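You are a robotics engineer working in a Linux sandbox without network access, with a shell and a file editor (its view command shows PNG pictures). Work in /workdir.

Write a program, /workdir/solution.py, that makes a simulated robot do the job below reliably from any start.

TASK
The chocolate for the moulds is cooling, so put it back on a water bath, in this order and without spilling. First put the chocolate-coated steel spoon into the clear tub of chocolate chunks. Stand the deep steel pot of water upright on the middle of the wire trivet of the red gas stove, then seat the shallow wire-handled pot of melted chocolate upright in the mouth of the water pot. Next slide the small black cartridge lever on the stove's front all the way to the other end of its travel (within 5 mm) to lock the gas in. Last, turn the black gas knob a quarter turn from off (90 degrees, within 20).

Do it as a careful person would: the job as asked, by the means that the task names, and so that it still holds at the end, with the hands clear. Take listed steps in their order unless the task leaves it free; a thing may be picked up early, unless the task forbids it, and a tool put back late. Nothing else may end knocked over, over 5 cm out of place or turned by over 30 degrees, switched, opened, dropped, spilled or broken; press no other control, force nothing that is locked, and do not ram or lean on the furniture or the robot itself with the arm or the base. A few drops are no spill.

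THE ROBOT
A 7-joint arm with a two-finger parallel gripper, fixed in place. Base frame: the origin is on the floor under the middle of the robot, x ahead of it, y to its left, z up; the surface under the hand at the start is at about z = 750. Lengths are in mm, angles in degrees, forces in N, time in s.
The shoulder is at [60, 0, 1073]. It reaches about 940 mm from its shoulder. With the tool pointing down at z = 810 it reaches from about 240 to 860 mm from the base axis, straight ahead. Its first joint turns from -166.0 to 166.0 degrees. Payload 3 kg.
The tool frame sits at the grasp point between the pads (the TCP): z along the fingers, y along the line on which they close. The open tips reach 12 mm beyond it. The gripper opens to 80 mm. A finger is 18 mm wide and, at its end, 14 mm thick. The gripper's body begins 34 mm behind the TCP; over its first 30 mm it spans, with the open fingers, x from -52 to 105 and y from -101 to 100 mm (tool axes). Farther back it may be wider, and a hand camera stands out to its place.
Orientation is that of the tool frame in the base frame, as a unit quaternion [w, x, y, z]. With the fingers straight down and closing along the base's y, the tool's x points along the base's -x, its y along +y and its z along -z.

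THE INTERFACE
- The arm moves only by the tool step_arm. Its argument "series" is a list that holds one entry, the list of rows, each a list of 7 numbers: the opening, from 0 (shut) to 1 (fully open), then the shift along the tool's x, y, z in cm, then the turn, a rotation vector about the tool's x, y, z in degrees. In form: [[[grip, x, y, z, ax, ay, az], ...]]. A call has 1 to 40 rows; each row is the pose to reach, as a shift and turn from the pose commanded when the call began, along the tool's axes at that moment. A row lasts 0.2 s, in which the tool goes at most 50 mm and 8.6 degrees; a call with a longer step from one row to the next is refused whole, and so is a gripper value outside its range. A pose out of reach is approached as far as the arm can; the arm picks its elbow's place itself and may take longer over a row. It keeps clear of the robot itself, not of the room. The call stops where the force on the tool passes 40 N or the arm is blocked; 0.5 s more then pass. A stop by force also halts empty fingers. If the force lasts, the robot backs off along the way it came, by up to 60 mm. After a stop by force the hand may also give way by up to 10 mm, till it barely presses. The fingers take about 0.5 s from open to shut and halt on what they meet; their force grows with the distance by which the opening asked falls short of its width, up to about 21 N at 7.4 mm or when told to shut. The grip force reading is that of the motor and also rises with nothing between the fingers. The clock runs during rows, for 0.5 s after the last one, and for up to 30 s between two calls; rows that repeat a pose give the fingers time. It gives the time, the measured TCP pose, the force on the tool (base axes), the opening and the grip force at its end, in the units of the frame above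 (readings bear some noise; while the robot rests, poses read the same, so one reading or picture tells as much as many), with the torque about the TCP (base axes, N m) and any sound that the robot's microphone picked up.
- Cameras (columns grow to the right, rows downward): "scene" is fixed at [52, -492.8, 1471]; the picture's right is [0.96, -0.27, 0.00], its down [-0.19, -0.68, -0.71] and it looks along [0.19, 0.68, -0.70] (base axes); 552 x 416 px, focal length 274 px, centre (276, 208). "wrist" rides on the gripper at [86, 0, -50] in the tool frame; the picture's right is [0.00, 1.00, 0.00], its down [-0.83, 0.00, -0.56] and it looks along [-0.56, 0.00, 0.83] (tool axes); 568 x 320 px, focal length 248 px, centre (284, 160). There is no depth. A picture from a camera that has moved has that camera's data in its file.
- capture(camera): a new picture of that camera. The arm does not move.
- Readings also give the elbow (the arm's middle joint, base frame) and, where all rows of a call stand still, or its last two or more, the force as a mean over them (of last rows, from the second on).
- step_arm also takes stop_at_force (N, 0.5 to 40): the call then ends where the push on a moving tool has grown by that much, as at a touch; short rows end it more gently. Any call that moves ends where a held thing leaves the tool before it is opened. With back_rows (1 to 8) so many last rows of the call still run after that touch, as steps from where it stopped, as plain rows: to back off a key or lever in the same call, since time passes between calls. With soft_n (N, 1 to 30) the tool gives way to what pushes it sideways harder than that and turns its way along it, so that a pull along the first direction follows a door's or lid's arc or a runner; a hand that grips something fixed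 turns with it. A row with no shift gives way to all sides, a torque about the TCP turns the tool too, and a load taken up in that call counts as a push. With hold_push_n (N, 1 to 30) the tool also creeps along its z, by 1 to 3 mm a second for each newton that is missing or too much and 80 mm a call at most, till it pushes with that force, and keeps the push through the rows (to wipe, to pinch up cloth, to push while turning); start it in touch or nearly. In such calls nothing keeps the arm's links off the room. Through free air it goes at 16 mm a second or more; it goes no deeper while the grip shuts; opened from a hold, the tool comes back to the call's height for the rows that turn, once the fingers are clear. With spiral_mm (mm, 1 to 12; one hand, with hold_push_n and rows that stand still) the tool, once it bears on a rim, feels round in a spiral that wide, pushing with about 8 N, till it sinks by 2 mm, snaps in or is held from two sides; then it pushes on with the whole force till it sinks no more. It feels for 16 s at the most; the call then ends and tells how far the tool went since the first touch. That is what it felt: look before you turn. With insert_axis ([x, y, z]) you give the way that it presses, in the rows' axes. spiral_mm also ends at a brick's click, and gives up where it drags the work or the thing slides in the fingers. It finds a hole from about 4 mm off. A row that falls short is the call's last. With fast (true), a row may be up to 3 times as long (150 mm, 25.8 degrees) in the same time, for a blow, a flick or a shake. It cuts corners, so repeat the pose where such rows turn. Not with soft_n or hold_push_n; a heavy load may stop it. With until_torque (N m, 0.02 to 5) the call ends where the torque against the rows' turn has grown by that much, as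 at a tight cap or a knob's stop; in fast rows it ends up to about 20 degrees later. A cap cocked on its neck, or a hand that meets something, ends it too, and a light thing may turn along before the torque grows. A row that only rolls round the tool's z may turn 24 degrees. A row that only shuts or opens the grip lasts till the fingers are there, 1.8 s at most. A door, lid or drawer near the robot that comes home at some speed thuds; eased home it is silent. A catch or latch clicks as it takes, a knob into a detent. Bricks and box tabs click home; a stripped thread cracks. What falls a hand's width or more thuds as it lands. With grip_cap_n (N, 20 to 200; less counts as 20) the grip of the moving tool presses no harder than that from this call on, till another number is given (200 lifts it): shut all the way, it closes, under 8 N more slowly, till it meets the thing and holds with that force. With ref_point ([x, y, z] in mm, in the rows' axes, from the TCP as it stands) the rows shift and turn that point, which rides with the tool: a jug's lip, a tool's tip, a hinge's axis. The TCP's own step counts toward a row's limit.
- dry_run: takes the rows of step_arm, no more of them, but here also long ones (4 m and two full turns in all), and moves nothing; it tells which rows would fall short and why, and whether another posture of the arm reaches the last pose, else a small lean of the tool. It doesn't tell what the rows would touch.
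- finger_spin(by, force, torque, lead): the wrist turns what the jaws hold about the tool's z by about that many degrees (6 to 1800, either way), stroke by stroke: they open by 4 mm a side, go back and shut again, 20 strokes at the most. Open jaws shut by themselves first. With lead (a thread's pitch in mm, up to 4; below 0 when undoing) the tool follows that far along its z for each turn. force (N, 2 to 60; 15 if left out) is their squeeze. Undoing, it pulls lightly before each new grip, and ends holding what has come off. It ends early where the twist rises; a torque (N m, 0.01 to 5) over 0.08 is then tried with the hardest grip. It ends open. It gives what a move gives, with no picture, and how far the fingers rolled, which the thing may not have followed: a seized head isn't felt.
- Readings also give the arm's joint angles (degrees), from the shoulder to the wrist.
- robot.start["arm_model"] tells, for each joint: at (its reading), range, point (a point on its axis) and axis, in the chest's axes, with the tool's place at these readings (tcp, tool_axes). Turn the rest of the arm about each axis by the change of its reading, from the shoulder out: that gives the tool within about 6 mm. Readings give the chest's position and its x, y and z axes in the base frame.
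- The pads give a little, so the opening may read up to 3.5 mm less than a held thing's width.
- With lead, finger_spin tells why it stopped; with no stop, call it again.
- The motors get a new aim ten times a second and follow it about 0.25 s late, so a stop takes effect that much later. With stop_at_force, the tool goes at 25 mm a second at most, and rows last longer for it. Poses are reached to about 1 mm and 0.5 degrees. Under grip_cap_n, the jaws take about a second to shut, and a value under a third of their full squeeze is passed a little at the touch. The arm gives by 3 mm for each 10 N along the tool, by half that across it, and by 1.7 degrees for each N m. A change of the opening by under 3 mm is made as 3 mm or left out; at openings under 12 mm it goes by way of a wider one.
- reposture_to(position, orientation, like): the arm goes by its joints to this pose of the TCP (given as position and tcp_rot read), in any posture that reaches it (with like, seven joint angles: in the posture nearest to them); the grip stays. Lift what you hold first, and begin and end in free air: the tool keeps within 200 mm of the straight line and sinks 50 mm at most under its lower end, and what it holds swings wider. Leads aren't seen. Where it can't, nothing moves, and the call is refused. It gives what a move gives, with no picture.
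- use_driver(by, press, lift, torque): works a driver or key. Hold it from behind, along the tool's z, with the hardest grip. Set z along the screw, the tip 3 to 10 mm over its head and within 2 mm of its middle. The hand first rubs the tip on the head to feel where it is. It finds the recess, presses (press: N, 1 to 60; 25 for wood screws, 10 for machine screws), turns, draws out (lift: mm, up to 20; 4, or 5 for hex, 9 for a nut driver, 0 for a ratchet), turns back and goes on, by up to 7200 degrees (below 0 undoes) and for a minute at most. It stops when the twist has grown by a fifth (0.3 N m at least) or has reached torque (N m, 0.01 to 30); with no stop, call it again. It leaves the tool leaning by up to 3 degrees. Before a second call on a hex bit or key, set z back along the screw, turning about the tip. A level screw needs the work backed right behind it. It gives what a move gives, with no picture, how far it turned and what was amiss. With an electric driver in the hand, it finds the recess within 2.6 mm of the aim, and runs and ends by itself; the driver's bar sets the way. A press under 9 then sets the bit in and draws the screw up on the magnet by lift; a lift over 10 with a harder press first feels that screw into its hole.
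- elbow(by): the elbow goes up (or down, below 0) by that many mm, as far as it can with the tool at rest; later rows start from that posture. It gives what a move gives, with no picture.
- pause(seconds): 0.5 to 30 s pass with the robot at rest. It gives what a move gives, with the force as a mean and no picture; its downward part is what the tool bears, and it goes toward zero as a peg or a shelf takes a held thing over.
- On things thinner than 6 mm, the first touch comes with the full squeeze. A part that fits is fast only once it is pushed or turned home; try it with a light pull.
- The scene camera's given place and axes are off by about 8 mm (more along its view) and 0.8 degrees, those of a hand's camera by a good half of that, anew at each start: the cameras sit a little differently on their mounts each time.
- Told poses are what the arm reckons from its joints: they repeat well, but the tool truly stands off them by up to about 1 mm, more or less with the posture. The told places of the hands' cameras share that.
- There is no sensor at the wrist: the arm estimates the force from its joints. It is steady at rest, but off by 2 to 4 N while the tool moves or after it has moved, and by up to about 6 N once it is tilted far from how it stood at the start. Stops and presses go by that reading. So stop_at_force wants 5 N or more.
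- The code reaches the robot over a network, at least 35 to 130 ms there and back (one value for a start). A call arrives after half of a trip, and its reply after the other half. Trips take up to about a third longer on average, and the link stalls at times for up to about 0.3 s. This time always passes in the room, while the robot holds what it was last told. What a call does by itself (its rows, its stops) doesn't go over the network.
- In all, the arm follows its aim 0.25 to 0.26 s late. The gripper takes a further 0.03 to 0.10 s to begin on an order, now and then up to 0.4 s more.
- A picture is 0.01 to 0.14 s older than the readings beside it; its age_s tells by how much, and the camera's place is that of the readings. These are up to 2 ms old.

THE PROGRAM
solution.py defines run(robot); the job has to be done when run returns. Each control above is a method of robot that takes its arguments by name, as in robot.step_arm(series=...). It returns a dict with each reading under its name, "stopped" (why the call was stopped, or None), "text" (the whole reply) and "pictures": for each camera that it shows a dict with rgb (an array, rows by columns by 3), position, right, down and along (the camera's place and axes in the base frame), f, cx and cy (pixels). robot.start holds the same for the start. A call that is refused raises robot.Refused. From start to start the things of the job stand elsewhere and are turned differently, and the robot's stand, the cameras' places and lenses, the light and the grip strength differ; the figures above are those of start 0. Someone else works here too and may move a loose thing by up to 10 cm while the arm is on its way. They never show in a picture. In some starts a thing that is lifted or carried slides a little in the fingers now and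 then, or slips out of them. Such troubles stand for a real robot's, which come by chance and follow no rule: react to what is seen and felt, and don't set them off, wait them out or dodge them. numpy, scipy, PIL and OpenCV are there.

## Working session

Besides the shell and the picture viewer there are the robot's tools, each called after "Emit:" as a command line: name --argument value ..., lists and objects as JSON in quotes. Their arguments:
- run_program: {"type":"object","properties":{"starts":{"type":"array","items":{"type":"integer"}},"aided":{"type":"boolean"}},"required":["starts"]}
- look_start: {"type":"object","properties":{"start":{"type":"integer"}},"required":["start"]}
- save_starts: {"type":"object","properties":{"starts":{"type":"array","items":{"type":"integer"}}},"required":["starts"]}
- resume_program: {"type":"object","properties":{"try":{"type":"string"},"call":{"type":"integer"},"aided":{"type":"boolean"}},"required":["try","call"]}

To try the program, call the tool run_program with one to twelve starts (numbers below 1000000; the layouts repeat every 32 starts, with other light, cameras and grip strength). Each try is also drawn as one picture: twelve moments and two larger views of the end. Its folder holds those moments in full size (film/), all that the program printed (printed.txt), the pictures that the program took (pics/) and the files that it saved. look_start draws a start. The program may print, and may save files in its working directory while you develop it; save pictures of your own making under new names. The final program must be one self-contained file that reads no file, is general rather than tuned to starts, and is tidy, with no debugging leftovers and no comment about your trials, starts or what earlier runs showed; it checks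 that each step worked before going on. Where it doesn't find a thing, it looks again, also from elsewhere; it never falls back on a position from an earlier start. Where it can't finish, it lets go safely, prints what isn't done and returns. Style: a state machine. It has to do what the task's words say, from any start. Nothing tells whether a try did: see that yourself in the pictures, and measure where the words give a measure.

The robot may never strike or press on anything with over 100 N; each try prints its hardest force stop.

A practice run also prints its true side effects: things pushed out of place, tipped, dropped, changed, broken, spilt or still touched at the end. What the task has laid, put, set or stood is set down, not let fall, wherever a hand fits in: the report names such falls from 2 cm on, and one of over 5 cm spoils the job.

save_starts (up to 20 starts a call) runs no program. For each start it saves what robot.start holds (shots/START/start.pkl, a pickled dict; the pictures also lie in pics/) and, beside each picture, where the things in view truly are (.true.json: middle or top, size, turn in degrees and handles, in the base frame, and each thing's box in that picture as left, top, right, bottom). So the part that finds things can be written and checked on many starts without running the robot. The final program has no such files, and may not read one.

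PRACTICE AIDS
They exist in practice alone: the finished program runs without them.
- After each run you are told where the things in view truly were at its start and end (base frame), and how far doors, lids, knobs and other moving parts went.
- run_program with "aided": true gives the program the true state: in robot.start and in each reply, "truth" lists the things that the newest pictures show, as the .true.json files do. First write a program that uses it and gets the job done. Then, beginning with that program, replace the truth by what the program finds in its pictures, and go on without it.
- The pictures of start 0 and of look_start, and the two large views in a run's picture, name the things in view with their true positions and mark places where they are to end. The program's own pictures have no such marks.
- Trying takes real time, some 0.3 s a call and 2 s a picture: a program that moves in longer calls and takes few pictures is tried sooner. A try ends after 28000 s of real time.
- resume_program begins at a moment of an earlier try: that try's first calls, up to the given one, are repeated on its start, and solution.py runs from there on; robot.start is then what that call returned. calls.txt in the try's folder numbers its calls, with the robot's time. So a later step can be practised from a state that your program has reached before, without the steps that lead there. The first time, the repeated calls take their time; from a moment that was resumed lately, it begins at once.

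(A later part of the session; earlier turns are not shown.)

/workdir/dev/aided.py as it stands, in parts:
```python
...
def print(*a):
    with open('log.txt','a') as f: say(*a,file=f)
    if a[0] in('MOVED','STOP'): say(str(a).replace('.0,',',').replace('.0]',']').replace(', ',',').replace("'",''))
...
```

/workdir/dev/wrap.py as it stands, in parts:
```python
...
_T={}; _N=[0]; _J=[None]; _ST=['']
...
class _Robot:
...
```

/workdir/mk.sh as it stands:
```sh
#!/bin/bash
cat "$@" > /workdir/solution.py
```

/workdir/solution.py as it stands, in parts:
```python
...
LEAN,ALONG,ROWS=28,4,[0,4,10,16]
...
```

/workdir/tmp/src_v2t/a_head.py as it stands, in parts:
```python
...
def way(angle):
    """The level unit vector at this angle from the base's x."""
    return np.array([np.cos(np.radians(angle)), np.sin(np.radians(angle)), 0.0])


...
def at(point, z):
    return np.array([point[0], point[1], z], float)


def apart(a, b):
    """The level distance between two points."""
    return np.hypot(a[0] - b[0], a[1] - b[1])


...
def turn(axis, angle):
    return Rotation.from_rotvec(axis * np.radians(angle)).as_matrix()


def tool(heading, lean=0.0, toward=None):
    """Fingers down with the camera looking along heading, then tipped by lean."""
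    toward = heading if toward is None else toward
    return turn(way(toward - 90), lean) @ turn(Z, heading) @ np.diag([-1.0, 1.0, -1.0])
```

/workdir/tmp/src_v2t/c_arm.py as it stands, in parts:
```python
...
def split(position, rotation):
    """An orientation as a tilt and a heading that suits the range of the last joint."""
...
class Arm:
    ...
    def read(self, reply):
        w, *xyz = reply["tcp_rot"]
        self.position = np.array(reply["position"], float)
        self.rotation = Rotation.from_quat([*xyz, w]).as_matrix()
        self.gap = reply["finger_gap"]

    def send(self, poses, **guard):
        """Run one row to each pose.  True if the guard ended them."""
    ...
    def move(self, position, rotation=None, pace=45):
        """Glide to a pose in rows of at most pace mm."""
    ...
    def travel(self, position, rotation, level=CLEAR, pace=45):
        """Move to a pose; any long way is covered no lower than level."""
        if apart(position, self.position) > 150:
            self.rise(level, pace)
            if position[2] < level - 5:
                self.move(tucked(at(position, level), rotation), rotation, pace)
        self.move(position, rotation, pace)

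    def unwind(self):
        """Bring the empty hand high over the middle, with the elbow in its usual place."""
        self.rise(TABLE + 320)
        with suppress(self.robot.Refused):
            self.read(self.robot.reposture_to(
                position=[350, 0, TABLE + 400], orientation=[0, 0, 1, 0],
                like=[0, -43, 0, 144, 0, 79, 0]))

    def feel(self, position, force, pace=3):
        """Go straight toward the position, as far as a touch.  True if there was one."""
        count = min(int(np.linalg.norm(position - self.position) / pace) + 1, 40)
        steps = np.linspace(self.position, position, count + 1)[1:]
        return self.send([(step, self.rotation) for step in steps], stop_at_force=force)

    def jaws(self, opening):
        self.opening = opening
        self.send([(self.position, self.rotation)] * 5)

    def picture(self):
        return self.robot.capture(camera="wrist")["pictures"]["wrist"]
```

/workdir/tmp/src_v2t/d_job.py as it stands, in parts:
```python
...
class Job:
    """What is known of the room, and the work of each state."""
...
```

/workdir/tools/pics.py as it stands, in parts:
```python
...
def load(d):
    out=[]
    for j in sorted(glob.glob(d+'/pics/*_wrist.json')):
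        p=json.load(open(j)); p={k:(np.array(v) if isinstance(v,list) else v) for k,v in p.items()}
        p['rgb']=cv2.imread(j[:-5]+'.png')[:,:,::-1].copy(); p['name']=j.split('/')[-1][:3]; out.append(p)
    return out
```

View /workdir/tmp/m.png

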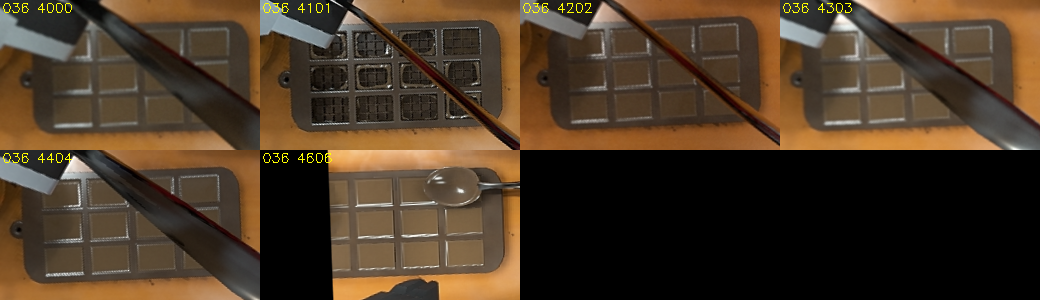

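```bash
cd /workdir && grep MOVED runs/*/log.txt | grep -v "^runs/03[1-5]" | cut -c1-150 | head -30; cat > tmp/t31.py <<'EOF'
import glob,json,numpy as np
for n in range(32):
    T={}
    for f in glob.glob(f'shots/{n}/pics/*.true.json'):
        d=json.load(open(f)); d=d if isinstance(d,list) else d.get('things',d)
        for t in d: T[t['name']]=t
    s=T.get('dessert spoon'); w=T.get('steel water pot'); m=T.get('melting pot')
    print(n,s and s['centre'][:2], w and s and (np.subtract(w['centre'],s['centre'])[:2].tolist(),w['yaw']), m and s and (np.subtract(m['centre'],s['centre'])[:2].tolist(),m['yaw']))
EOF
python3 tmp/t31.py
```

```text
runs/036_start4000/log.txt:MOVED dessert spoon [628,99,764] -89.0 -> [628,99,781] -88.0
runs/036_start4000/log.txt:MOVED dessert spoon [628,99,781] -88.0 -> [628,99,795] -88.0
runs/036_start4000/log.txt:MOVED dessert spoon [628,99,795] -88.0 -> [627,98,935] -88.0
runs/036_start4000/log.txt:MOVED dessert spoon [627,98,935] -88.0 -> [596,167,924] -118.0
runs/036_start4101/log.txt:MOVED dessert spoon [628,99,764] -89.0 -> [622,100,784] -87.0
runs/036_start4101/log.txt:MOVED dessert spoon [622,100,784] -87.0 -> [622,97,797] -87.0
runs/036_start4101/log.txt:MOVED dessert spoon [622,97,797] -87.0 -> [622,99,938] -87.0
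runs/036_start4101/log.txt:MOVED dessert spoon [622,99,938] -87.0 -> [595,166,928] -117.0
runs/036_start4202/log.txt:MOVED dessert spoon [678,-151,764] -89.0 -> [674,-151,782] -85.0
runs/036_start4202/log.txt:MOVED dessert spoon [674,-151,782] -85.0 -> [675,-152,798] -85.0
runs/036_start4202/log.txt:MOVED dessert spoon [675,-152,798] -85.0 -> [674,-152,938] -85.0
runs/036_start4202/log.txt:MOVED dessert spoon [674,-152,938] -85.0 -> [647,-81,927] -117.0
runs/036_start4303/log.txt:MOVED dessert spoon [678,49,764] -89.0 -> [676,49,780] -89.0
runs/036_start4303/log.txt:MOVED dessert spoon [676,49,780] -89.0 -> [676,49,794] -89.0
runs/036_start4303/log.txt:MOVED dessert spoon [676,49,794] -89.0 -> [675,48,934] -89.0
runs/036_start4303/log.txt:MOVED dessert spoon [675,48,934] -89.0 -> [646,116,923] -118.0
runs/036_start4404/log.txt:MOVED dessert spoon [628,99,764] -89.0 -> [626,99,780] -89.0
runs/036_start4404/log.txt:MOVED dessert spoon [626,99,780] -89.0 -> [625,99,794] -89.0
runs/036_start4404/log.txt:MOVED dessert spoon [625,99,794] -89.0 -> [626,99,934] -89.0
runs/036_start4404/log.txt:MOVED dessert spoon [626,99,934] -89.0 -> [596,166,923] -119.0
0 [628.0, 99.0] ([-279.0, -345.0], 167.0) ([-40.0, 294.0], -100.0)
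1 [628.0, -1.0] ([-283.0, -132.0], -52.0) ([-39.0, 293.0], -100.0)
2 [628.0, 99.0] ([-301.0, 39.0], 12.0) ([-39.0, 293.0], -100.0)
3 [628.0, 149.0] ([-222.0, -246.0], -115.0) ([-40.0, 294.0], -100.0)
4 [678.0, 49.0] ([-371.0, -172.0], 73.0) ([-39.0, 293.0], -100.0)
5 [628.0, 99.0] ([-295.0, -343.0], 149.0) ([-40.0, 294.0], -100.0)
6 [628.0, 99.0] ([-250.0, 9.0], 81.0) ([-40.0, 294.0], -100.0)
7 [678.0, 49.0] ([-355.0, -244.0], 176.0) ([-40.0, 294.0], -100.0)
8 [628.0, 49.0] ([-284.0, -306.0], -57.0) ([-40.0, 294.0], -100.0)
9 [628.0, 99.0] ([-336.0, -272.0], -27.0) ([-40.0, 294.0], -100.0)
10 [678.0, -151.0] ([-375.0, -21.0], -4.0) ([-39.0, 293.0], -100.0)
11 [628.0, 99.0] ([-310.0, -317.0], 79.0) ([-39.0, 293.0], -100.0)
12 [678.0, 49.0] ([-320.0, 64.0], -53.0) ([-40.0, 294.0], -100.0)
13 [628.0, -101.0] ([-239.0, -302.0], -124.0) ([-40.0, 294.0], -100.0)
14 [628.0, 99.0] ([-314.0, 62.0], -100.0) ([-40.0, 294.0], -100.0)
15 [678.0, 49.0] ([-334.0, -186.0], 85.0) ([-39.0, 293.0], -100.0)
16 [628.0, -201.0] ([-240.0, -302.0], 137.0) ([-40.0, 293.0], -100.0)
17 [628.0, -1.0] ([-296.0, 61.0], 108.0) ([-39.0, 293.0], -100.0)
18 [628.0, 99.0] ([-276.0, -176.0], -75.0) ([-39.0, 293.0], -100.0)
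19 [628.0, 149.0] ([-258.0, -7.0], 31.0) ([-40.0, 294.0], -100.0)
20 [628.0, 99.0] ([-333.0, -278.0], 163.0) ([-40.0, 294.0], -100.0)
21 [628.0, 99.0] ([-266.0, -349.0], -96.0) ([-39.0, 293.0], -100.0)
22 [628.0, -101.0] ([-317.0, -276.0], -20.0) ([-40.0, 294.0], -100.0)
23 [628.0, 99.0] ([-211.0, 84.0], 136.0) ([-39.0, 293.0], -100.0)
24 [628.0, 99.0] ([-220.0, -294.0], -107.0) ([-39.0, 293.0], -100.0)
25 [628.0, -1.0] ([-243.0, -315.0], 64.0) ([-39.0, 293.0], -100.0)
26 [628.0, -201.0] ([-274.0, -262.0], 34.0) ([-40.0, 293.0], -100.0)
27 [678.0, -151.0] ([-350.0, -39.0], -23.0) ([-39.0, 293.0], -100.0)
28 [628.0, 49.0] ([-298.0, -187.0], -31.0) ([-39.0, 293.0], -100.0)
29 [628.0, -201.0] ([-297.0, -192.0], 46.0) ([-40.0, 294.0], -100.0)
30 [628.0, 99.0] ([-199.0, -22.0], -157.0) ([-40.0, 294.0], -100.0)
31 [628.0, -201.0] ([-229.0, 37.0], -10.0) ([-40.0, 293.0], -100.0)
```

```bash
cd /workdir && echo "along lean z cap off t0 yaw touched gap gap2 tilt_closed tilt_lifted z"; cat runs/035_*/trials.txt | sort -k2,2n -k3,3n; grep -A12 "^N *=\|^def draw" runs/035_start4000/solution.py | head -20
```

```text
along lean z cap off t0 yaw touched gap gap2 tilt_closed tilt_lifted z
3.0 20 775.4 20 0.5 9 90 0 4.6 2.4 21 73 795.0
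4.2 20 777.2 20 -0.5 1 92 0 3.8 2.6 31 73 799.0
19.5 20 778.0 20 -1.1 1 92 0 4.8 2.4 18 74 795.0
20.0 20 778.1 20 0.8 4 92 0 3.8 2.4 44 69 797.0
3.2 20 779.0 20 0.6 1 98 0 2.4 2.4 72 72 799.0
11.6 20 779.3 200 -0.1 16 91 0 4.8 4.8 9 9 795.0
5.5 20 779.3 20 -0.8 1 98 0 4.2 2.1 25 81 797.0
6.7 20 779.4 20 -0.8 35 92 0 4.3 4.3 23 23 795.0
4.4 20 779.6 20 -1.4 1 91 0 4.5 4.2 25 28 794.0
8.6 20 779.6 20 -1.1 11 92 0 5.5 5.5 11 11 795.0
6.2 20 779.7 20 0.9 12 99 0 4.3 4.3 23 25 794.0
13.0 20 779.8 20 1.4 14 91 0 4.1 4.1 24 24 795.0
5.7 20 780.2 20 -1.5 5 93 0 0.0 0.0 11 11 764.0
18.9 20 781.0 20 -0.2 20 98 0 0.0 0.0 20 20 764.0
4.5 24 773.3 20 -0.9 11 94 0 3.3 2.4 45 67 798.0
3.4 24 774.4 200 0.2 12 97 0 2.4 2.4 70 68 798.0
5.5 24 776.5 20 -0.2 10 98 0 4.3 4.3 22 22 795.0
6.0 24 776.6 20 0.2 1 91 0 4.3 2.6 24 71 798.0
17.9 24 778.8 20 0.5 12 92 0 2.4 2.4 65 66 798.0
17.7 24 778.9 20 1.2 13 89 0 3.6 2.4 40 65 798.0
11.6 24 779.9 20 1.2 5 102 0 0.0 0.0 3 3 763.0
9.0 24 779.9 200 -0.3 1 97 0 3.8 3.8 21 21 795.0
13.4 24 780.0 20 -0.3 3 92 0 4.1 4.1 14 14 795.0
12.4 24 780.3 200 0.7 21 106 0 0.0 0.0 19 19 764.0
5.0 24 780.3 20 -0.3 6 92 0 0.0 0.0 9 9 764.0
15.6 24 780.5 20 0.1 10 96 0 0.0 0.0 5 5 764.0
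16.6 24 780.7 20 1.0 14 93 0 4.1 4.1 13 13 794.0
18.6 24 780.7 20 -1.2 8 96 0 0.0 0.0 9 10 764.0
12.0 24 780.8 20 -0.2 8 98 0 4.1 4.1 17 18 795.0
19.6 24 781.4 20 -0.3 20 103 0 0.0 0.0 21 21 764.0
8.3 24 781.6 20 -1.2 0 98 0 0.0 0.0 9 4 764.0
15.2 24 781.7 200 1.0 16 95 0 0.0 0.0 12 12 764.0
11.4 24 781.8 200 -1.3 8 96 0 0.0 0.0 6 6 765.0
5.9 24 781.9 20 -0.4 9 100 0 0.0 0.0 13 9 764.0
3.4 28 773.9 20 1.1 1 91 0 4.5 4.5 16 16 794.0
4.4 28 773.9 20 0.1 7 98 0 4.3 2.6 18 61 797.0
4.0 28 774.1 20 -0.9 20 95 0 2.4 2.4 63 63 798.0
4.5 28 775.4 20 1.3 1 93 0 2.6 2.6 63 62 799.0
4.7 28 776.6 20 -0.5 2 92 0 4.3 2.4 18 64 796.0
3.7 28 777.1 20 -0.6 12 93 0 2.4 2.4 64 64 797.0
4.5 28 777.4 20 -1.4 8 85 0 3.6 2.4 34 63 796.0
4.8 28 777.5 20 1.2 19 109 0 2.4 2.4 62 62 797.0
5.2 28 779.6 200 -0.6 13 93 0 0.0 0.0 18 21 765.0
13.7 28 779.9 20 0.6 3 111 0 0.3 0.3 4 4 763.0
17.8 28 780.3 20 -1.4 6 116 0 0.0 0.0 6 6 763.0
18.7 28 780.4 20 -1.4 6 116 0 0.0 0.0 6 6 763.0
17.0 28 780.5 20 -0.4 6 116 0 0.0 0.0 6 6 763.0
7.9 28 780.6 20 -0.6 4 114 0 0.0 0.0 6 6 763.0
15.1 28 780.7 200 -1.1 6 116 0 0.0 0.0 6 6 763.0
18.8 28 780.7 20 -0.5 6 116 0 0.0 0.0 6 6 763.0
19.7 28 780.7 20 0.1 6 116 0 0.3 0.3 6 6 763.0
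16.5 28 780.8 20 -0.1 6 116 0 0.0 0.0 6 6 763.0
9.6 28 780.8 20 -0.6 16 97 0 0.0 0.0 20 20 764.0
16.8 28 780.9 20 -1.1 6 116 0 0.0 0.0 6 6 763.0
17.1 28 780.9 20 0.5 6 116 0 0.0 0.0 6 6 763.0
19.2 28 780.9 20 0.1 6 116 0 0.0 0.0 6 6 763.0
16.3 28 781.0 200 -0.8 6 116 0 0.0 0.0 6 6 763.0
17.2 28 781.0 20 -0.3 6 116 0 0.0 0.0 6 6 763.0
18.0 28 781.0 20 -0.2 6 116 0 0.0 0.0 6 6 763.0
3.8 28 781.0 20 1.1 10 84 0 0.0 0.0 5 6 765.0
15.5 28 781.1 20 -1.1 6 116 0 0.0 0.0 6 6 763.0
15.9 28 781.1 20 0.1 6 116 0 0.0 0.0 6 6 763.0
19.0 28 781.2 20 0.4 6 116 0 0.0 0.0 6 6 763.0
19.5 28 781.4 20 -1.2 6 116 0 0.0 0.0 6 6 763.0
14.5 28 781.5 20 1.5 3 111 0 0.0 0.0 3 3 763.0
15.2 28 781.5 20 -0.3 6 116 0 0.0 0.0 6 6 763.0
16.6 28 781.5 20 -0.5 6 116 0 0.0 0.0 6 6 763.0
16.5 28 781.8 20 1.3 10 96 0 0.0 0.0 10 10 764.0
12.3 28 781.9 20 0.4 19 109 0 0.0 0.0 19 19 764.0
16.1 28 781.9 20 -0.5 6 116 0 0.3 0.3 6 6 763.0
18.8 28 781.9 200 -0.6 6 116 0 0.0 0.0 6 6 763.0
N=40
def draw(r): return r.uniform(2,20),r.choice([20,24,28]),r.uniform(773,782),r.choice([20,20,200])

def run(robot):
    job=Job(_Robot(robot)); _J[0]=job; _ST[0]='take'; arm=job.arm
    arm.unwind()
    tr=np.array(_T['dessert spoon']['centre']); rng=np.random.default_rng(int(abs(robot.start['position'][0])*10))
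    far=Found(np.array([2000.,0,0]),0,0)
    seen={STOVE:Found(at(tr+[182,-126,0],STOVE.height),-1.,1),TUB:far,WATER_POT:far,MELTING_POT:far}
    sp=lambda:(np.array(_T['dessert spoon']['centre']),_T['dessert spoon']['yaw'],_T['dessert spoon']['tilt'])
    arm.opening=20; arm.travel(at(tr,900),tool(91,24,1)); job.mount=None; arm.picture()
    out=open('trials.txt','w')
    for n in range(N):
        p,yaw,t0=sp(); yaw+=180
```

```bash
cd /workdir && cat > dev/e12.py <<'EOF'

def run(robot):
    job=Job(_Robot(robot)); _J[0]=job; _ST[0]='take'; arm=job.arm
    arm.unwind()
    tr=np.array(_T['dessert spoon']['centre']); rng=np.random.default_rng(int(abs(robot.start['position'][0])*10))
    sp=lambda:(np.array(_T['dessert spoon']['centre']),_T['dessert spoon']['yaw'],_T['dessert spoon']['tilt'])
    arm.opening=26; arm.travel(at(tr,900),tool(91,28,1)); job.mount=None; arm.picture()
    out=open('trials.txt','w')
    for n in range(N):
      try:
        p,yaw,t0=sp(); yaw+=180; d0=(p-tr)[:2]
        if apart(p,tr)>25 or abs(yaw-91)>25 or t0>40: print('lost',n,sp()); break
        p=at(p,766)-2*way(yaw)
        along,lean,z,off=draw(rng)
        rot=tool(yaw,lean,yaw-90)
        pos=at(p+along*way(yaw)+off*way(yaw-90),771.5); pos=pos-(z-771.5)/-rot[2,2]*rot[:,2]
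        arm.opening=26
        arm.move(pos-25*rot[:,2],rot); t=arm.feel(pos,8); t1=sp()[2]
        arm.opening=0; q=arm.position; arm.send([(q+h*Z,arm.rotation) for h in ROWS],grip_cap_n=20); s1=sp(); gap=arm.gap
        arm.move(pos+30*Z,pace=6); arm.move(pos+60*Z,pace=20);  arm.move(pos+30*Z,pace=20); s2=sp()
        print(off,round(along,1),lean,round(z,1),'|',*d0.astype(int),t0,round(yaw),int(t),t1,'|',gap,arm.gap,s1[2],s1[0][2],s2[2],s2[0][2],file=out,flush=True)
        if arm.gap<.5: arm.jaws(26); continue
        rot=turn(Z,91-(s2[1]+180))@rot; arm.move(arm.position,rot)
        c=sp()[0]; back=at(arm.position+tr-c+(0 if s2[2]>40 else -1)*X,z)
        arm.move(back+12*Z,rot,pace=10); arm.feel(back+(4 if s2[2]>40 else 1)*Z,6); arm.jaws(22); arm.move(arm.position-25*rot[:,2],pace=12); arm.jaws(26)
      except Setback as e: print(n,e); arm.jaws(26); arm.move(arm.position-25*rot[:,2],pace=12)
EOF
cat > tmp/par.py <<'EOF'

N=30; ROWS=[0,4,10,16]
def draw(r): return 4,28,774.5,r.choice([-5,-3.5,-2,0,2])
EOF
./mk.sh src/*.py dev/wrap.py tmp/par.py dev/e12.py
```

```text
(no output)
```

Emit:
run_program --starts '[4000,4101,4404]' --aided true

```text
start 4000: the program ran to its end; ended at 532 s after 364 calls; force stops 0; side effects: none; picture: runs/037_start4000/film.png
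truly, at the start (base frame, mm): dessert spoon middle [628.0, 99.0, 764.0], turned -89.0 degrees; chocolate chunk tub middle [844.0, 346.0, 794.0], turned -84.0 degrees; steel water pot middle [349.0, -246.0, 797.0], turned 167.0 degrees; stove trivet top [806.0, 1.0, 865.0], turned -90.0 degrees; melting pot middle [588.0, 393.0, 784.0], turned -100.0 degrees; water bath top [353.0, -228.0, 790.0], turned -171.0 degrees; cartridge lever middle [669.0, -163.0, 818.0], slid to 0.0 (shut 0.0, open 34.0); gas knob middle [669.0, -107.0, 798.0], turned to 0.0 degrees (shut 0.0, open 170.0); filled mould middle [589.0, 225.0, 753.0], turned 2.0 degrees
truly, at the end (base frame, mm): dessert spoon middle [626.0, 98.0, 764.0], turned -89.0 degrees; chocolate chunk tub middle [844.0, 346.0, 794.0], turned -84.0 degrees; steel water pot middle [349.0, -246.0, 797.0], turned 167.0 degrees; stove trivet top [806.0, 1.0, 865.0], turned -90.0 degrees; melting pot middle [588.0, 393.0, 784.0], turned -100.0 degrees; water bath top [353.0, -228.0, 790.0], turned -171.0 degrees; gas knob middle [669.0, -107.0, 798.0], turned to 0.0 degrees (shut 0.0, open 170.0); filled mould middle [588.0, 225.0, 753.0], turned 2.0 degrees; chopping board middle [608.0, -75.0, 754.0], turned -93.0 degrees; portable gas stove middle [810.0, -27.0, 806.0], turned -91.0 degrees; wire trivet middle [812.0, 9.0, 853.0], turned -90.0 degrees; filled mould middle [727.0, 334.0, 753.0], turned 4.0 degrees; chocolate slab middle [814.0, 352.0, 816.0], turned -85.0 degrees; chocolate slab middle [848.0, 309.0, 766.0], turned -84.0 degrees; chocolate slab middle [820.0, 344.0, 791.0], turned -85.0 degrees; cartridge cover middle [817.0, -160.0, 832.0], turned to -0.0 degrees (shut 0.0, open 100.0)
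truly, parts that move: cartridge lever slides from 0 (shut) to 34 (open) mm: 0 at the start, 0 to 0 on the way, 0 at the end; gas knob turns from 0 (shut) to 170 (open) degrees: 0 at the start, 0 to 0 on the way, 0 at the end; cartridge cover turns from 0 (shut) to 100 (open) degrees: -0 at the start, -0 to -0 on the way, -0 at the end

start 4101: the program ran to its end; ended at 556 s after 364 calls; force stops 0; side effects: none; picture: runs/037_start4101/film.png
truly, at the start (base frame, mm): dessert spoon middle [628.0, 99.0, 764.0], turned -89.0 degrees; chocolate chunk tub middle [844.0, 345.0, 794.0], turned -85.0 degrees; steel water pot middle [333.0, -244.0, 797.0], turned 149.0 degrees; stove trivet top [806.0, 1.0, 865.0], turned -90.0 degrees; melting pot middle [589.0, 392.0, 784.0], turned -100.0 degrees; water bath top [343.0, -228.0, 790.0], turned 171.0 degrees; cartridge lever middle [669.0, -163.0, 818.0], slid to 0.0 (shut 0.0, open 34.0); gas knob middle [669.0, -107.0, 798.0], turned to 0.0 degrees (shut 0.0, open 170.0)
truly, at the end (base frame, mm): dessert spoon middle [626.0, 99.0, 764.0], turned -82.0 degrees; chocolate chunk tub middle [844.0, 345.0, 794.0], turned -85.0 degrees; steel water pot middle [333.0, -244.0, 797.0], turned 149.0 degrees; stove trivet top [806.0, 1.0, 865.0], turned -90.0 degrees; melting pot middle [589.0, 392.0, 784.0], turned -100.0 degrees; water bath top [343.0, -228.0, 790.0], turned 171.0 degrees; cartridge lever middle [669.0, -163.0, 818.0], slid to 0.0 (shut 0.0, open 34.0); gas knob middle [669.0, -107.0, 798.0], turned to 0.0 degrees (shut 0.0, open 170.0); filled mould middle [585.0, 225.0, 753.0], turned 0.0 degrees; chopping board middle [608.0, -75.0, 754.0], turned -93.0 degrees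; portable gas stove middle [810.0, -28.0, 806.0], turned -91.0 degrees; wire trivet middle [812.0, 9.0, 853.0], turned -90.0 degrees; filled mould middle [727.0, 334.0, 753.0], turned 4.0 degrees; chocolate slab middle [814.0, 351.0, 816.0], turned -85.0 degrees; chocolate slab middle [848.0, 309.0, 766.0], turned -85.0 degrees; pointed chocolate chunk middle [801.0, 357.0, 834.0], turned -85.0 degrees
truly, parts that move: cartridge lever slides from 0 (shut) to 34 (open) mm: 0 at the start, 0 to 0 on the way, 0 at the end; gas knob turns from 0 (shut) to 170 (open) degrees: 0 at the start, 0 to 0 on the way, 0 at the end; cartridge cover turns from 0 (shut) to 100 (open) degrees: -0 at the start, -0 to -0 on the way, -0 at the end

start 4404: the program ran to its end; ended at 574 s after 364 calls; force stops 0; side effects: none; picture: runs/037_start4404/film.png
truly, at the start (base frame, mm): dessert spoon middle [628.0, 99.0, 764.0], turned -89.0 degrees; chocolate chunk tub middle [844.0, 345.0, 794.0], turned -85.0 degrees; steel water pot middle [295.0, -179.0, 797.0], turned 163.0 degrees; stove trivet top [806.0, 1.0, 865.0], turned -90.0 degrees; melting pot middle [589.0, 392.0, 784.0], turned -100.0 degrees; water bath top [300.0, -161.0, 790.0], turned -175.0 degrees; cartridge lever middle [669.0, -163.0, 818.0], slid to 0.0 (shut 0.0, open 34.0); gas knob middle [669.0, -107.0, 798.0], turned to 0.0 degrees (shut 0.0, open 170.0); chopping board middle [608.0, -75.0, 754.0], turned -93.0 degrees; wire trivet middle [812.0, 9.0, 853.0], turned -90.0 degrees; cartridge cover middle [817.0, -160.0, 832.0], turned to -0.0 degrees (shut 0.0, open 100.0); portable gas stove middle [810.0, -28.0, 806.0], turned -91.0 degrees; gas cartridge middle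 [824.0, -150.0, 802.0], turned -91.0 degrees; foil wrapper middle [668.0, -327.0, 751.0], its own corners [[619.0, -319.0, 751.0], [647.0, -372.0, 751.0], [717.0, -335.0, 750.0], [689.0, -282.0, 751.0]], 100% lying open; foil wrapper middle [671.0, -333.0, 751.0], its own corners [[621.0, -337.0, 751.0], [660.0, -382.0, 751.0], [721.0, -330.0, 751.0], [681.0, -284.0, 751.0]], 100% lying open; foil wrapper middle [674.0, -335.0, 751.0], its own corners [[624.0, -333.0, 751.0], [658.0, -382.0, 751.0], [724.0, -338.0, 751.0], [690.0, -288.0, 751.0]], 100% lying open
truly, at the end (base frame, mm): dessert spoon middle [629.0, 98.0, 764.0], turned -81.0 degrees; chocolate chunk tub middle [844.0, 345.0, 794.0], turned -85.0 degrees; steel water pot middle [295.0, -179.0, 797.0], turned 163.0 degrees; stove trivet top [806.0, 1.0, 865.0], turned -90.0 degrees; melting pot middle [589.0, 392.0, 784.0], turned -100.0 degrees; water bath top [300.0, -161.0, 790.0], turned -175.0 degrees; gas knob middle [669.0, -107.0, 798.0], turned to 0.0 degrees (shut 0.0, open 170.0); filled mould middle [585.0, 226.0, 753.0], turned 0.0 degrees; chopping board middle [608.0, -75.0, 754.0], turned -93.0 degrees; portable gas stove middle [810.0, -28.0, 806.0], turned -91.0 degrees; wire trivet middle [812.0, 9.0, 853.0], turned -90.0 degrees; filled mould middle [727.0, 334.0, 753.0], turned 4.0 degrees; chocolate slab middle [814.0, 351.0, 816.0], turned -85.0 degrees; chocolate slab middle [848.0, 308.0, 766.0], turned -85.0 degrees; chocolate slab middle [820.0, 344.0, 791.0], turned -85.0 degrees; cartridge cover middle [817.0, -160.0, 832.0], turned to -0.0 degrees (shut 0.0, open 100.0)
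truly, parts that move: cartridge lever slides from 0 (shut) to 34 (open) mm: 0 at the start, 0 to 0 on the way, 0 at the end; gas knob turns from 0 (shut) to 170 (open) degrees: 0 at the start, 0 to 0 on the way, 0 at the end; cartridge cover turns from 0 (shut) to 100 (open) degrees: -0 at the start, -0 to -0 on the way, -0 at the end
```

```bash
cd /workdir && echo "off along lean z | dx dy t0 yaw touched t1 | gap gap2 tilt z tilt2 z2"; cat runs/037_*/trials.txt | sort -k1,1n -k8,8n
```

```text
off along lean z | dx dy t0 yaw touched t1 | gap gap2 tilt z tilt2 z2
-5.0 4 28 774.5 | -4 0 1 91 0 1 | 5.7 5.7 15 780.0 15 794.0
-5.0 4 28 774.5 | -6 1 1 91 0 1 | 2.6 2.6 63 784.0 63 798.0
-5.0 4 28 774.5 | -3 -1 2 91 0 2 | 4.5 4.5 20 780.0 20 794.0
-5.0 4 28 774.5 | -2 0 6 98 0 6 | 2.7 2.7 60 782.0 62 797.0
-5.0 4 28 774.5 | -6 1 7 90 0 7 | 2.7 2.7 61 783.0 61 795.0
-5.0 4 28 774.5 | -1 -1 9 96 0 9 | 2.4 2.4 63 784.0 63 798.0
-5.0 4 28 774.5 | -1 -1 9 99 0 9 | 2.7 2.7 60 781.0 60 797.0
-5.0 4 28 774.5 | 0 0 9 99 0 9 | 4.5 4.5 20 779.0 20 793.0
-5.0 4 28 774.5 | 0 1 9 99 0 9 | 2.7 2.7 61 783.0 61 797.0
-5.0 4 28 774.5 | 1 0 9 100 0 9 | 2.7 2.7 62 783.0 62 797.0
-5.0 4 28 774.5 | 2 0 9 101 0 9 | 2.6 2.6 64 784.0 64 798.0
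-5.0 4 28 774.5 | -2 -1 10 97 0 10 | 2.6 2.6 60 782.0 62 797.0
-5.0 4 28 774.5 | -2 -1 10 97 0 10 | 2.7 2.7 63 784.0 63 798.0
-5.0 4 28 774.5 | -2 -1 10 98 0 10 | 2.7 2.7 60 781.0 61 796.0
-5.0 4 28 774.5 | -4 0 10 92 0 10 | 2.7 2.7 63 779.0 63 793.0
-5.0 4 28 774.5 | -7 -3 10 93 0 10 | 4.3 4.3 19 779.0 19 794.0
-5.0 4 28 774.5 | 0 0 10 97 0 10 | 2.4 2.4 64 784.0 64 799.0
-5.0 4 28 774.5 | -1 -1 11 99 0 11 | 2.4 2.4 63 784.0 63 798.0
-5.0 4 28 774.5 | -2 -1 11 96 0 11 | 4.5 4.5 17 780.0 17 793.0
-5.0 4 28 774.5 | -3 0 11 92 0 11 | 2.7 2.7 62 782.0 62 796.0
-5.0 4 28 774.5 | -1 -1 12 99 0 12 | 2.7 2.7 62 782.0 62 797.0
-5.0 4 28 774.5 | -2 -1 12 98 0 12 | 2.7 2.7 60 782.0 63 796.0
-3.5 4 28 774.5 | 0 0 1 91 0 1 | 2.7 2.7 61 783.0 61 797.0
-3.5 4 28 774.5 | -3 0 2 91 0 2 | 4.5 4.5 18 781.0 18 794.0
-3.5 4 28 774.5 | -2 0 5 98 0 5 | 2.6 2.6 61 782.0 61 796.0
-3.5 4 28 774.5 | -3 0 7 91 0 7 | 2.7 2.7 61 783.0 62 796.0
-3.5 4 28 774.5 | -1 0 9 98 0 9 | 2.4 2.4 64 784.0 64 798.0
-3.5 4 28 774.5 | -3 0 9 96 0 9 | 2.6 2.6 60 782.0 61 796.0
-3.5 4 28 774.5 | 0 -1 9 99 0 9 | 2.6 2.6 61 783.0 62 796.0
-3.5 4 28 774.5 | 1 -1 9 99 0 9 | 2.4 2.4 64 784.0 64 798.0
-3.5 4 28 774.5 | -1 -1 10 98 0 10 | 2.6 2.6 60 782.0 61 797.0
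-3.5 4 28 774.5 | -2 -1 10 97 0 10 | 2.6 2.6 60 782.0 60 796.0
-3.5 4 28 774.5 | -2 -1 10 97 0 10 | 2.6 2.6 63 784.0 63 798.0
-3.5 4 28 774.5 | -2 -1 10 97 0 10 | 2.6 2.6 63 784.0 63 798.0
-3.5 4 28 774.5 | -2 -1 10 98 0 10 | 2.7 2.7 60 783.0 60 797.0
-3.5 4 28 774.5 | -3 -1 10 96 0 10 | 2.7 2.7 59 782.0 60 796.0
-3.5 4 28 774.5 | 0 -1 10 99 0 10 | 2.7 2.7 64 784.0 64 798.0
-3.5 4 28 774.5 | -2 0 11 92 0 11 | 2.7 2.7 65 783.0 65 797.0
-3.5 4 28 774.5 | -4 -1 11 91 0 11 | 4.5 4.5 17 779.0 17 793.0
-3.5 4 28 774.5 | 2 -1 11 99 0 11 | 4.3 4.3 20 780.0 20 793.0
-3.5 4 28 774.5 | -1 -1 12 99 0 12 | 2.7 2.7 62 783.0 62 798.0
-3.5 4 28 774.5 | -2 -1 12 96 0 12 | 4.5 4.5 15 780.0 15 794.0
-3.5 4 28 774.5 | -2 -1 12 97 0 12 | 2.6 2.6 60 782.0 61 796.0
-3.5 4 28 774.5 | -4 0 12 91 0 12 | 4.5 4.5 17 780.0 17 794.0
-2.0 4 28 774.5 | -6 0 1 91 0 1 | 2.7 2.7 67 783.0 67 797.0
-2.0 4 28 774.5 | 0 0 1 91 0 1 | 2.6 2.6 60 783.0 60 798.0
-2.0 4 28 774.5 | 0 0 1 91 0 1 | 4.5 4.5 18 780.0 18 795.0
-2.0 4 28 774.5 | -3 -1 4 96 0 4 | 2.6 2.6 64 784.0 64 799.0
-2.0 4 28 774.5 | 1 -1 6 99 0 6 | 4.5 4.5 16 780.0 16 794.0
-2.0 4 28 774.5 | -4 0 7 91 0 7 | 3.0 3.0 60 781.0 60 797.0
-2.0 4 28 774.5 | -5 0 7 90 0 7 | 2.6 2.6 62 783.0 62 798.0
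-2.0 4 28 774.5 | -6 0 7 90 0 7 | 2.6 2.6 61 783.0 61 798.0
-2.0 4 28 774.5 | -3 0 8 90 0 8 | 3.0 2.7 61 783.0 61 797.0
-2.0 4 28 774.5 | -2 -1 9 98 0 9 | 2.7 2.7 62 783.0 62 797.0
-2.0 4 28 774.5 | 0 -1 9 99 0 9 | 2.7 2.7 60 782.0 60 796.0
-2.0 4 28 774.5 | 1 -1 9 100 0 9 | 4.6 4.3 17 780.0 17 794.0
-2.0 4 28 774.5 | -1 -1 10 98 0 10 | 2.4 2.4 62 783.0 62 797.0
-2.0 4 28 774.5 | -1 -1 10 98 0 10 | 2.6 2.6 61 782.0 63 797.0
-2.0 4 28 774.5 | -2 -1 10 97 0 10 | 4.3 4.3 19 780.0 19 794.0
-2.0 4 28 774.5 | -2 -1 10 97 0 10 | 4.3 4.3 20 780.0 20 794.0
-2.0 4 28 774.5 | -2 0 10 91 0 10 | 4.5 4.5 15 781.0 16 794.0
-2.0 4 28 774.5 | -2 0 10 97 0 10 | 4.5 4.5 17 780.0 17 794.0
-2.0 4 28 774.5 | -1 -1 11 98 0 11 | 2.6 2.6 61 783.0 61 796.0
-2.0 4 28 774.5 | -2 -1 12 98 0 12 | 2.4 2.4 63 784.0 63 799.0
0.0 4 28 774.5 | -1 -2 7 93 0 7 | 2.6 2.6 63 784.0 62 798.0
0.0 4 28 774.5 | -3 0 7 96 0 7 | 2.7 2.7 62 783.0 62 798.0
0.0 4 28 774.5 | -4 0 7 90 0 7 | 4.5 4.5 17 781.0 17 795.0
0.0 4 28 774.5 | -1 -1 10 98 0 10 | 2.7 2.7 62 783.0 62 798.0
0.0 4 28 774.5 | -2 -1 10 98 0 10 | 2.6 2.6 63 784.0 62 798.0
0.0 4 28 774.5 | -2 -1 10 98 0 10 | 2.7 2.7 60 783.0 60 797.0
0.0 4 28 774.5 | -4 0 10 97 0 10 | 4.5 4.5 16 781.0 16 795.0
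0.0 4 28 774.5 | -3 1 11 91 0 11 | 4.5 4.5 17 780.0 17 794.0
0.0 4 28 774.5 | -6 0 11 92 0 11 | 2.6 2.6 65 783.0 64 799.0
0.0 4 28 774.5 | -3 -1 12 96 0 12 | 4.5 4.5 17 780.0 17 795.0
0.0 4 28 774.5 | -5 0 12 91 0 12 | 2.6 2.6 60 784.0 60 798.0
0.0 4 28 774.5 | 1 -1 12 98 0 12 | 2.6 2.6 63 783.0 63 797.0
0.0 4 28 774.5 | 2 -1 12 101 0 12 | 2.7 2.7 61 783.0 61 797.0
2.0 4 28 774.5 | -3 -2 7 91 0 7 | 4.5 4.5 17 781.0 17 795.0
2.0 4 28 774.5 | -2 -1 9 98 0 9 | 2.6 2.6 60 783.0 60 798.0
2.0 4 28 774.5 | -2 0 9 98 0 9 | 2.7 2.7 61 783.0 61 798.0
2.0 4 28 774.5 | 0 0 9 100 0 9 | 4.3 4.3 19 780.0 19 794.0
2.0 4 28 774.5 | -2 0 10 91 0 10 | 4.5 4.5 17 780.0 17 795.0
2.0 4 28 774.5 | -3 -1 10 97 0 10 | 2.7 2.7 61 782.0 62 796.0
2.0 4 28 774.5 | -3 -1 10 97 0 10 | 2.7 2.7 61 784.0 61 798.0
2.0 4 28 774.5 | -1 -1 11 94 0 11 | 4.5 4.5 19 781.0 19 794.0
2.0 4 28 774.5 | -4 -1 11 91 0 11 | 4.5 4.5 14 780.0 14 794.0
2.0 4 28 774.5 | -1 -1 12 96 0 12 | 4.5 4.5 20 780.0 20 795.0
2.0 4 28 774.5 | -3 0 12 91 0 12 | 2.7 2.7 64 784.0 63 799.0
2.0 4 28 774.5 | -5 -1 12 92 0 12 | 4.5 4.5 18 781.0 18 794.0
2.0 4 28 774.5 | 0 -1 12 102 0 12 | 2.7 2.7 62 783.0 62 797.0
```

```bash
cd /workdir && python3 - <<'EOF'
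s=open('dev/e12.py').read()
s=s.replace("along,lean,z,off=draw(rng)","along,lean,z,off,pre,aim,cap=draw(rng)")
s=s.replace("arm.opening=0; q=arm.position; arm.send([(q+h*Z,arm.rotation) for h in ROWS],grip_cap_n=20); s1=sp(); gap=arm.gap",
"if pre<26: arm.opening=pre; arm.send([(arm.position,arm.rotation)])\n        arm.opening=aim; q=arm.position; arm.send([(q+h*Z,arm.rotation) for h in ROWS],grip_cap_n=cap); s1=sp(); gap=arm.gap; gf=arm.robot.last['gripper_force']")
s=s.replace("print(off,round(along,1),lean,round(z,1),'|'","print(off,pre,aim,cap,gf,'|'")
open('dev/e12.py','w').write(s)
EOF
cat > tmp/par.py <<'EOF'

N=32; ROWS=[0,4,10,16]
def draw(r): return 4,28,774.5,r.choice([2,5]),*[(26,0,20),(26,1.2,200),(9,0,20),(9,1.2,200),(26,2.5,200)][r.integers(5)]
EOF
./mk.sh src/*.py dev/wrap.py tmp/par.py dev/e12.py
```

```text
(no output)
```

Emit:
run_program --starts '[4000,4101,4202]' --aided true

```text
start 4000: the program ran to its end; ended at 459 s after 325 calls; force stops 1, the hardest at 40 N; side effects: none; picture: runs/038_start4000/film.png
truly, at the start (base frame, mm): dessert spoon middle [628.0, 99.0, 764.0], turned -89.0 degrees; chocolate chunk tub middle [844.0, 346.0, 794.0], turned -84.0 degrees; steel water pot middle [349.0, -246.0, 797.0], turned 167.0 degrees; stove trivet top [806.0, 1.0, 865.0], turned -90.0 degrees; melting pot middle [588.0, 393.0, 784.0], turned -100.0 degrees; water bath top [353.0, -228.0, 790.0], turned -171.0 degrees; cartridge lever middle [669.0, -163.0, 818.0], slid to 0.0 (shut 0.0, open 34.0); gas knob middle [669.0, -107.0, 798.0], turned to 0.0 degrees (shut 0.0, open 170.0); filled mould middle [589.0, 225.0, 753.0], turned 2.0 degrees
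truly, at the end (base frame, mm): dessert spoon middle [652.0, 104.0, 758.0], turned -93.0 degrees; chocolate chunk tub middle [844.0, 346.0, 794.0], turned -84.0 degrees; steel water pot middle [349.0, -246.0, 797.0], turned 167.0 degrees; stove trivet top [806.0, 1.0, 865.0], turned -90.0 degrees; melting pot middle [588.0, 393.0, 784.0], turned -100.0 degrees; water bath top [353.0, -228.0, 790.0], turned -171.0 degrees; gas knob middle [669.0, -107.0, 798.0], turned to 0.0 degrees (shut 0.0, open 170.0); filled mould middle [589.0, 225.0, 753.0], turned 2.0 degrees; chopping board middle [608.0, -75.0, 754.0], turned -93.0 degrees; portable gas stove middle [810.0, -27.0, 806.0], turned -91.0 degrees; wire trivet middle [812.0, 9.0, 853.0], turned -90.0 degrees; filled mould middle [727.0, 334.0, 753.0], turned 4.0 degrees; chocolate slab middle [814.0, 352.0, 816.0], turned -85.0 degrees; chocolate slab middle [848.0, 309.0, 766.0], turned -84.0 degrees; chocolate slab middle [820.0, 344.0, 791.0], turned -85.0 degrees; cartridge cover middle [817.0, -160.0, 832.0], turned to -0.0 degrees (shut 0.0, open 100.0)
truly, parts that move: cartridge lever slides from 0 (shut) to 34 (open) mm: 0 at the start, 0 to 0 on the way, 0 at the end; gas knob turns from 0 (shut) to 170 (open) degrees: 0 at the start, 0 to 0 on the way, 0 at the end; cartridge cover turns from 0 (shut) to 100 (open) degrees: -0 at the start, -0 to -0 on the way, -0 at the end
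lost 26 (array([652., 104., 758.]), -93.0, 165)

start 4101: the program ran to its end; ended at 25 s after 16 calls; force stops 0; side effects: none; picture: runs/038_start4101/film.png
truly, at the start (base frame, mm): dessert spoon middle [628.0, 99.0, 764.0], turned -89.0 degrees; chocolate chunk tub middle [844.0, 345.0, 794.0], turned -85.0 degrees; steel water pot middle [333.0, -244.0, 797.0], turned 149.0 degrees; stove trivet top [806.0, 1.0, 865.0], turned -90.0 degrees; melting pot middle [589.0, 392.0, 784.0], turned -100.0 degrees; water bath top [343.0, -228.0, 790.0], turned 171.0 degrees; cartridge lever middle [669.0, -163.0, 818.0], slid to 0.0 (shut 0.0, open 34.0); gas knob middle [669.0, -107.0, 798.0], turned to 0.0 degrees (shut 0.0, open 170.0)
truly, at the end (base frame, mm): dessert spoon middle [662.0, 99.0, 761.0], turned -118.0 degrees; chocolate chunk tub middle [844.0, 345.0, 794.0], turned -85.0 degrees; steel water pot middle [333.0, -244.0, 797.0], turned 149.0 degrees; stove trivet top [806.0, 1.0, 865.0], turned -90.0 degrees; melting pot middle [589.0, 392.0, 784.0], turned -100.0 degrees; water bath top [343.0, -228.0, 790.0], turned 171.0 degrees; cartridge lever middle [669.0, -163.0, 818.0], slid to 0.0 (shut 0.0, open 34.0); gas knob middle [669.0, -107.0, 798.0], turned to 0.0 degrees (shut 0.0, open 170.0); filled mould middle [589.0, 225.0, 753.0], turned 2.0 degrees; chopping board middle [608.0, -75.0, 754.0], turned -93.0 degrees; portable gas stove middle [810.0, -28.0, 806.0], turned -91.0 degrees; wire trivet middle [812.0, 9.0, 853.0], turned -90.0 degrees; filled mould middle [727.0, 334.0, 753.0], turned 4.0 degrees; chocolate slab middle [814.0, 351.0, 816.0], turned -85.0 degrees; chocolate slab middle [848.0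, 308.0, 766.0], turned -85.0 degrees; pointed chocolate chunk middle [801.0, 357.0, 834.0], turned -85.0 degrees
truly, parts that move: cartridge lever slides from 0 (shut) to 34 (open) mm: 0 at the start, 0 to 0 on the way, 0 at the end; gas knob turns from 0 (shut) to 170 (open) degrees: 0 at the start, 0 to 0 on the way, 0 at the end; cartridge cover turns from 0 (shut) to 100 (open) degrees: -0 at the start, -0 to -0 on the way, -0 at the end
lost 1 (array([662.,  99., 761.]), -118.0, 4)

start 4202: the program ran to its end; ended at 46 s after 29 calls; force stops 0; side effects: spoon is still touched; something was spilt; picture: runs/038_start4202/film.png
truly, at the start (base frame, mm): dessert spoon middle [678.0, -151.0, 764.0], turned -89.0 degrees; chocolate chunk tub middle [894.0, 95.0, 794.0], turned -85.0 degrees; steel water pot middle [303.0, -172.0, 797.0], turned -4.0 degrees; stove trivet top [856.0, -249.0, 865.0], turned -90.0 degrees; melting pot middle [639.0, 142.0, 784.0], turned -100.0 degrees; gas knob middle [719.0, -357.0, 798.0], turned to 0.0 degrees (shut 0.0, open 170.0)
truly, at the end (base frame, mm): dessert spoon middle [644.0, -156.0, 798.0], turned -105.0 degrees; chocolate chunk tub middle [894.0, 95.0, 794.0], turned -85.0 degrees; steel water pot middle [303.0, -172.0, 797.0], turned -4.0 degrees; melting pot middle [639.0, 142.0, 784.0], turned -100.0 degrees; filled mould middle [639.0, -25.0, 753.0], turned 2.0 degrees; chopping board middle [658.0, -325.0, 754.0], turned -93.0 degrees; portable gas stove middle [861.0, -278.0, 806.0], turned -91.0 degrees; wire trivet middle [862.0, -241.0, 853.0], turned -90.0 degrees; filled mould middle [777.0, 84.0, 753.0], turned 4.0 degrees; chocolate slab middle [864.0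, 101.0, 816.0], turned -85.0 degrees; chocolate slab middle [898.0, 58.0, 766.0], turned -85.0 degrees; chocolate slab middle [870.0, 94.0, 791.0], turned -85.0 degrees; long chocolate shard middle [914.0, 77.0, 822.0], turned -82.0 degrees; chocolate slab middle [916.0, 99.0, 791.0], turned -85.0 degrees; chocolate slab middle [889.0, 129.0, 766.0], turned -85.0 degrees; chocolate wedge middle [885.0, 145.0, 815.0], turned -85.0 degrees
truly, parts that move: gas knob turns from 0 (shut) to 170 (open) degrees: 0 at the start, 0 to 0 on the way, 0 at the end; cartridge cover turns from 0 (shut) to 100 (open) degrees: -0 at the start, -0 to -0 on the way, -0 at the end
lost 2 (array([ 644., -156.,  798.]), -105.0, 14)
```

```bash
cd /workdir && cat > tmp/t32.py <<'EOF'
import glob,sys,collections
G=collections.defaultdict(list)
for f in glob.glob('runs/'+sys.argv[1]+'_*/trials.txt'):
    for l in open(f):
        a,b,c=[x.split() for x in l.split('|')]
        G[tuple(a[:-1])].append((c[2]+('T' if b[4]=='1' else '')+('!' if float(c[1])<.5 else ''),float(a[-1])))
for k in sorted(G): print(*k,'|',*sorted(x[0] for x in G[k]),'| force',min(x[1] for x in G[k]),max(x[1] for x in G[k]))
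EOF
python3 tmp/t32.py 038
```

```text
2 26 1.2 200 | 14 15 15 60 | force 26.8 42.2
2 26 2.5 200 | 16 16 16 | force 16.7 26.5
2 9 0 20 | 17 20 | force 16.5 16.6
2 9 1.2 200 | 60 62 65 | force 26.6 40.6
5 26 0 20 | 19 19 60 60 64 | force 15.3 16.6
5 26 1.2 200 | 59 60 60 60 61 64 | force 26.7 40.8
5 26 2.5 200 | 61 | force 27.1 27.1
5 9 0 20 | 14 15 59 60 | force 15.8 16.8
5 9 1.2 200 | 21 | force 26.9 26.9
```

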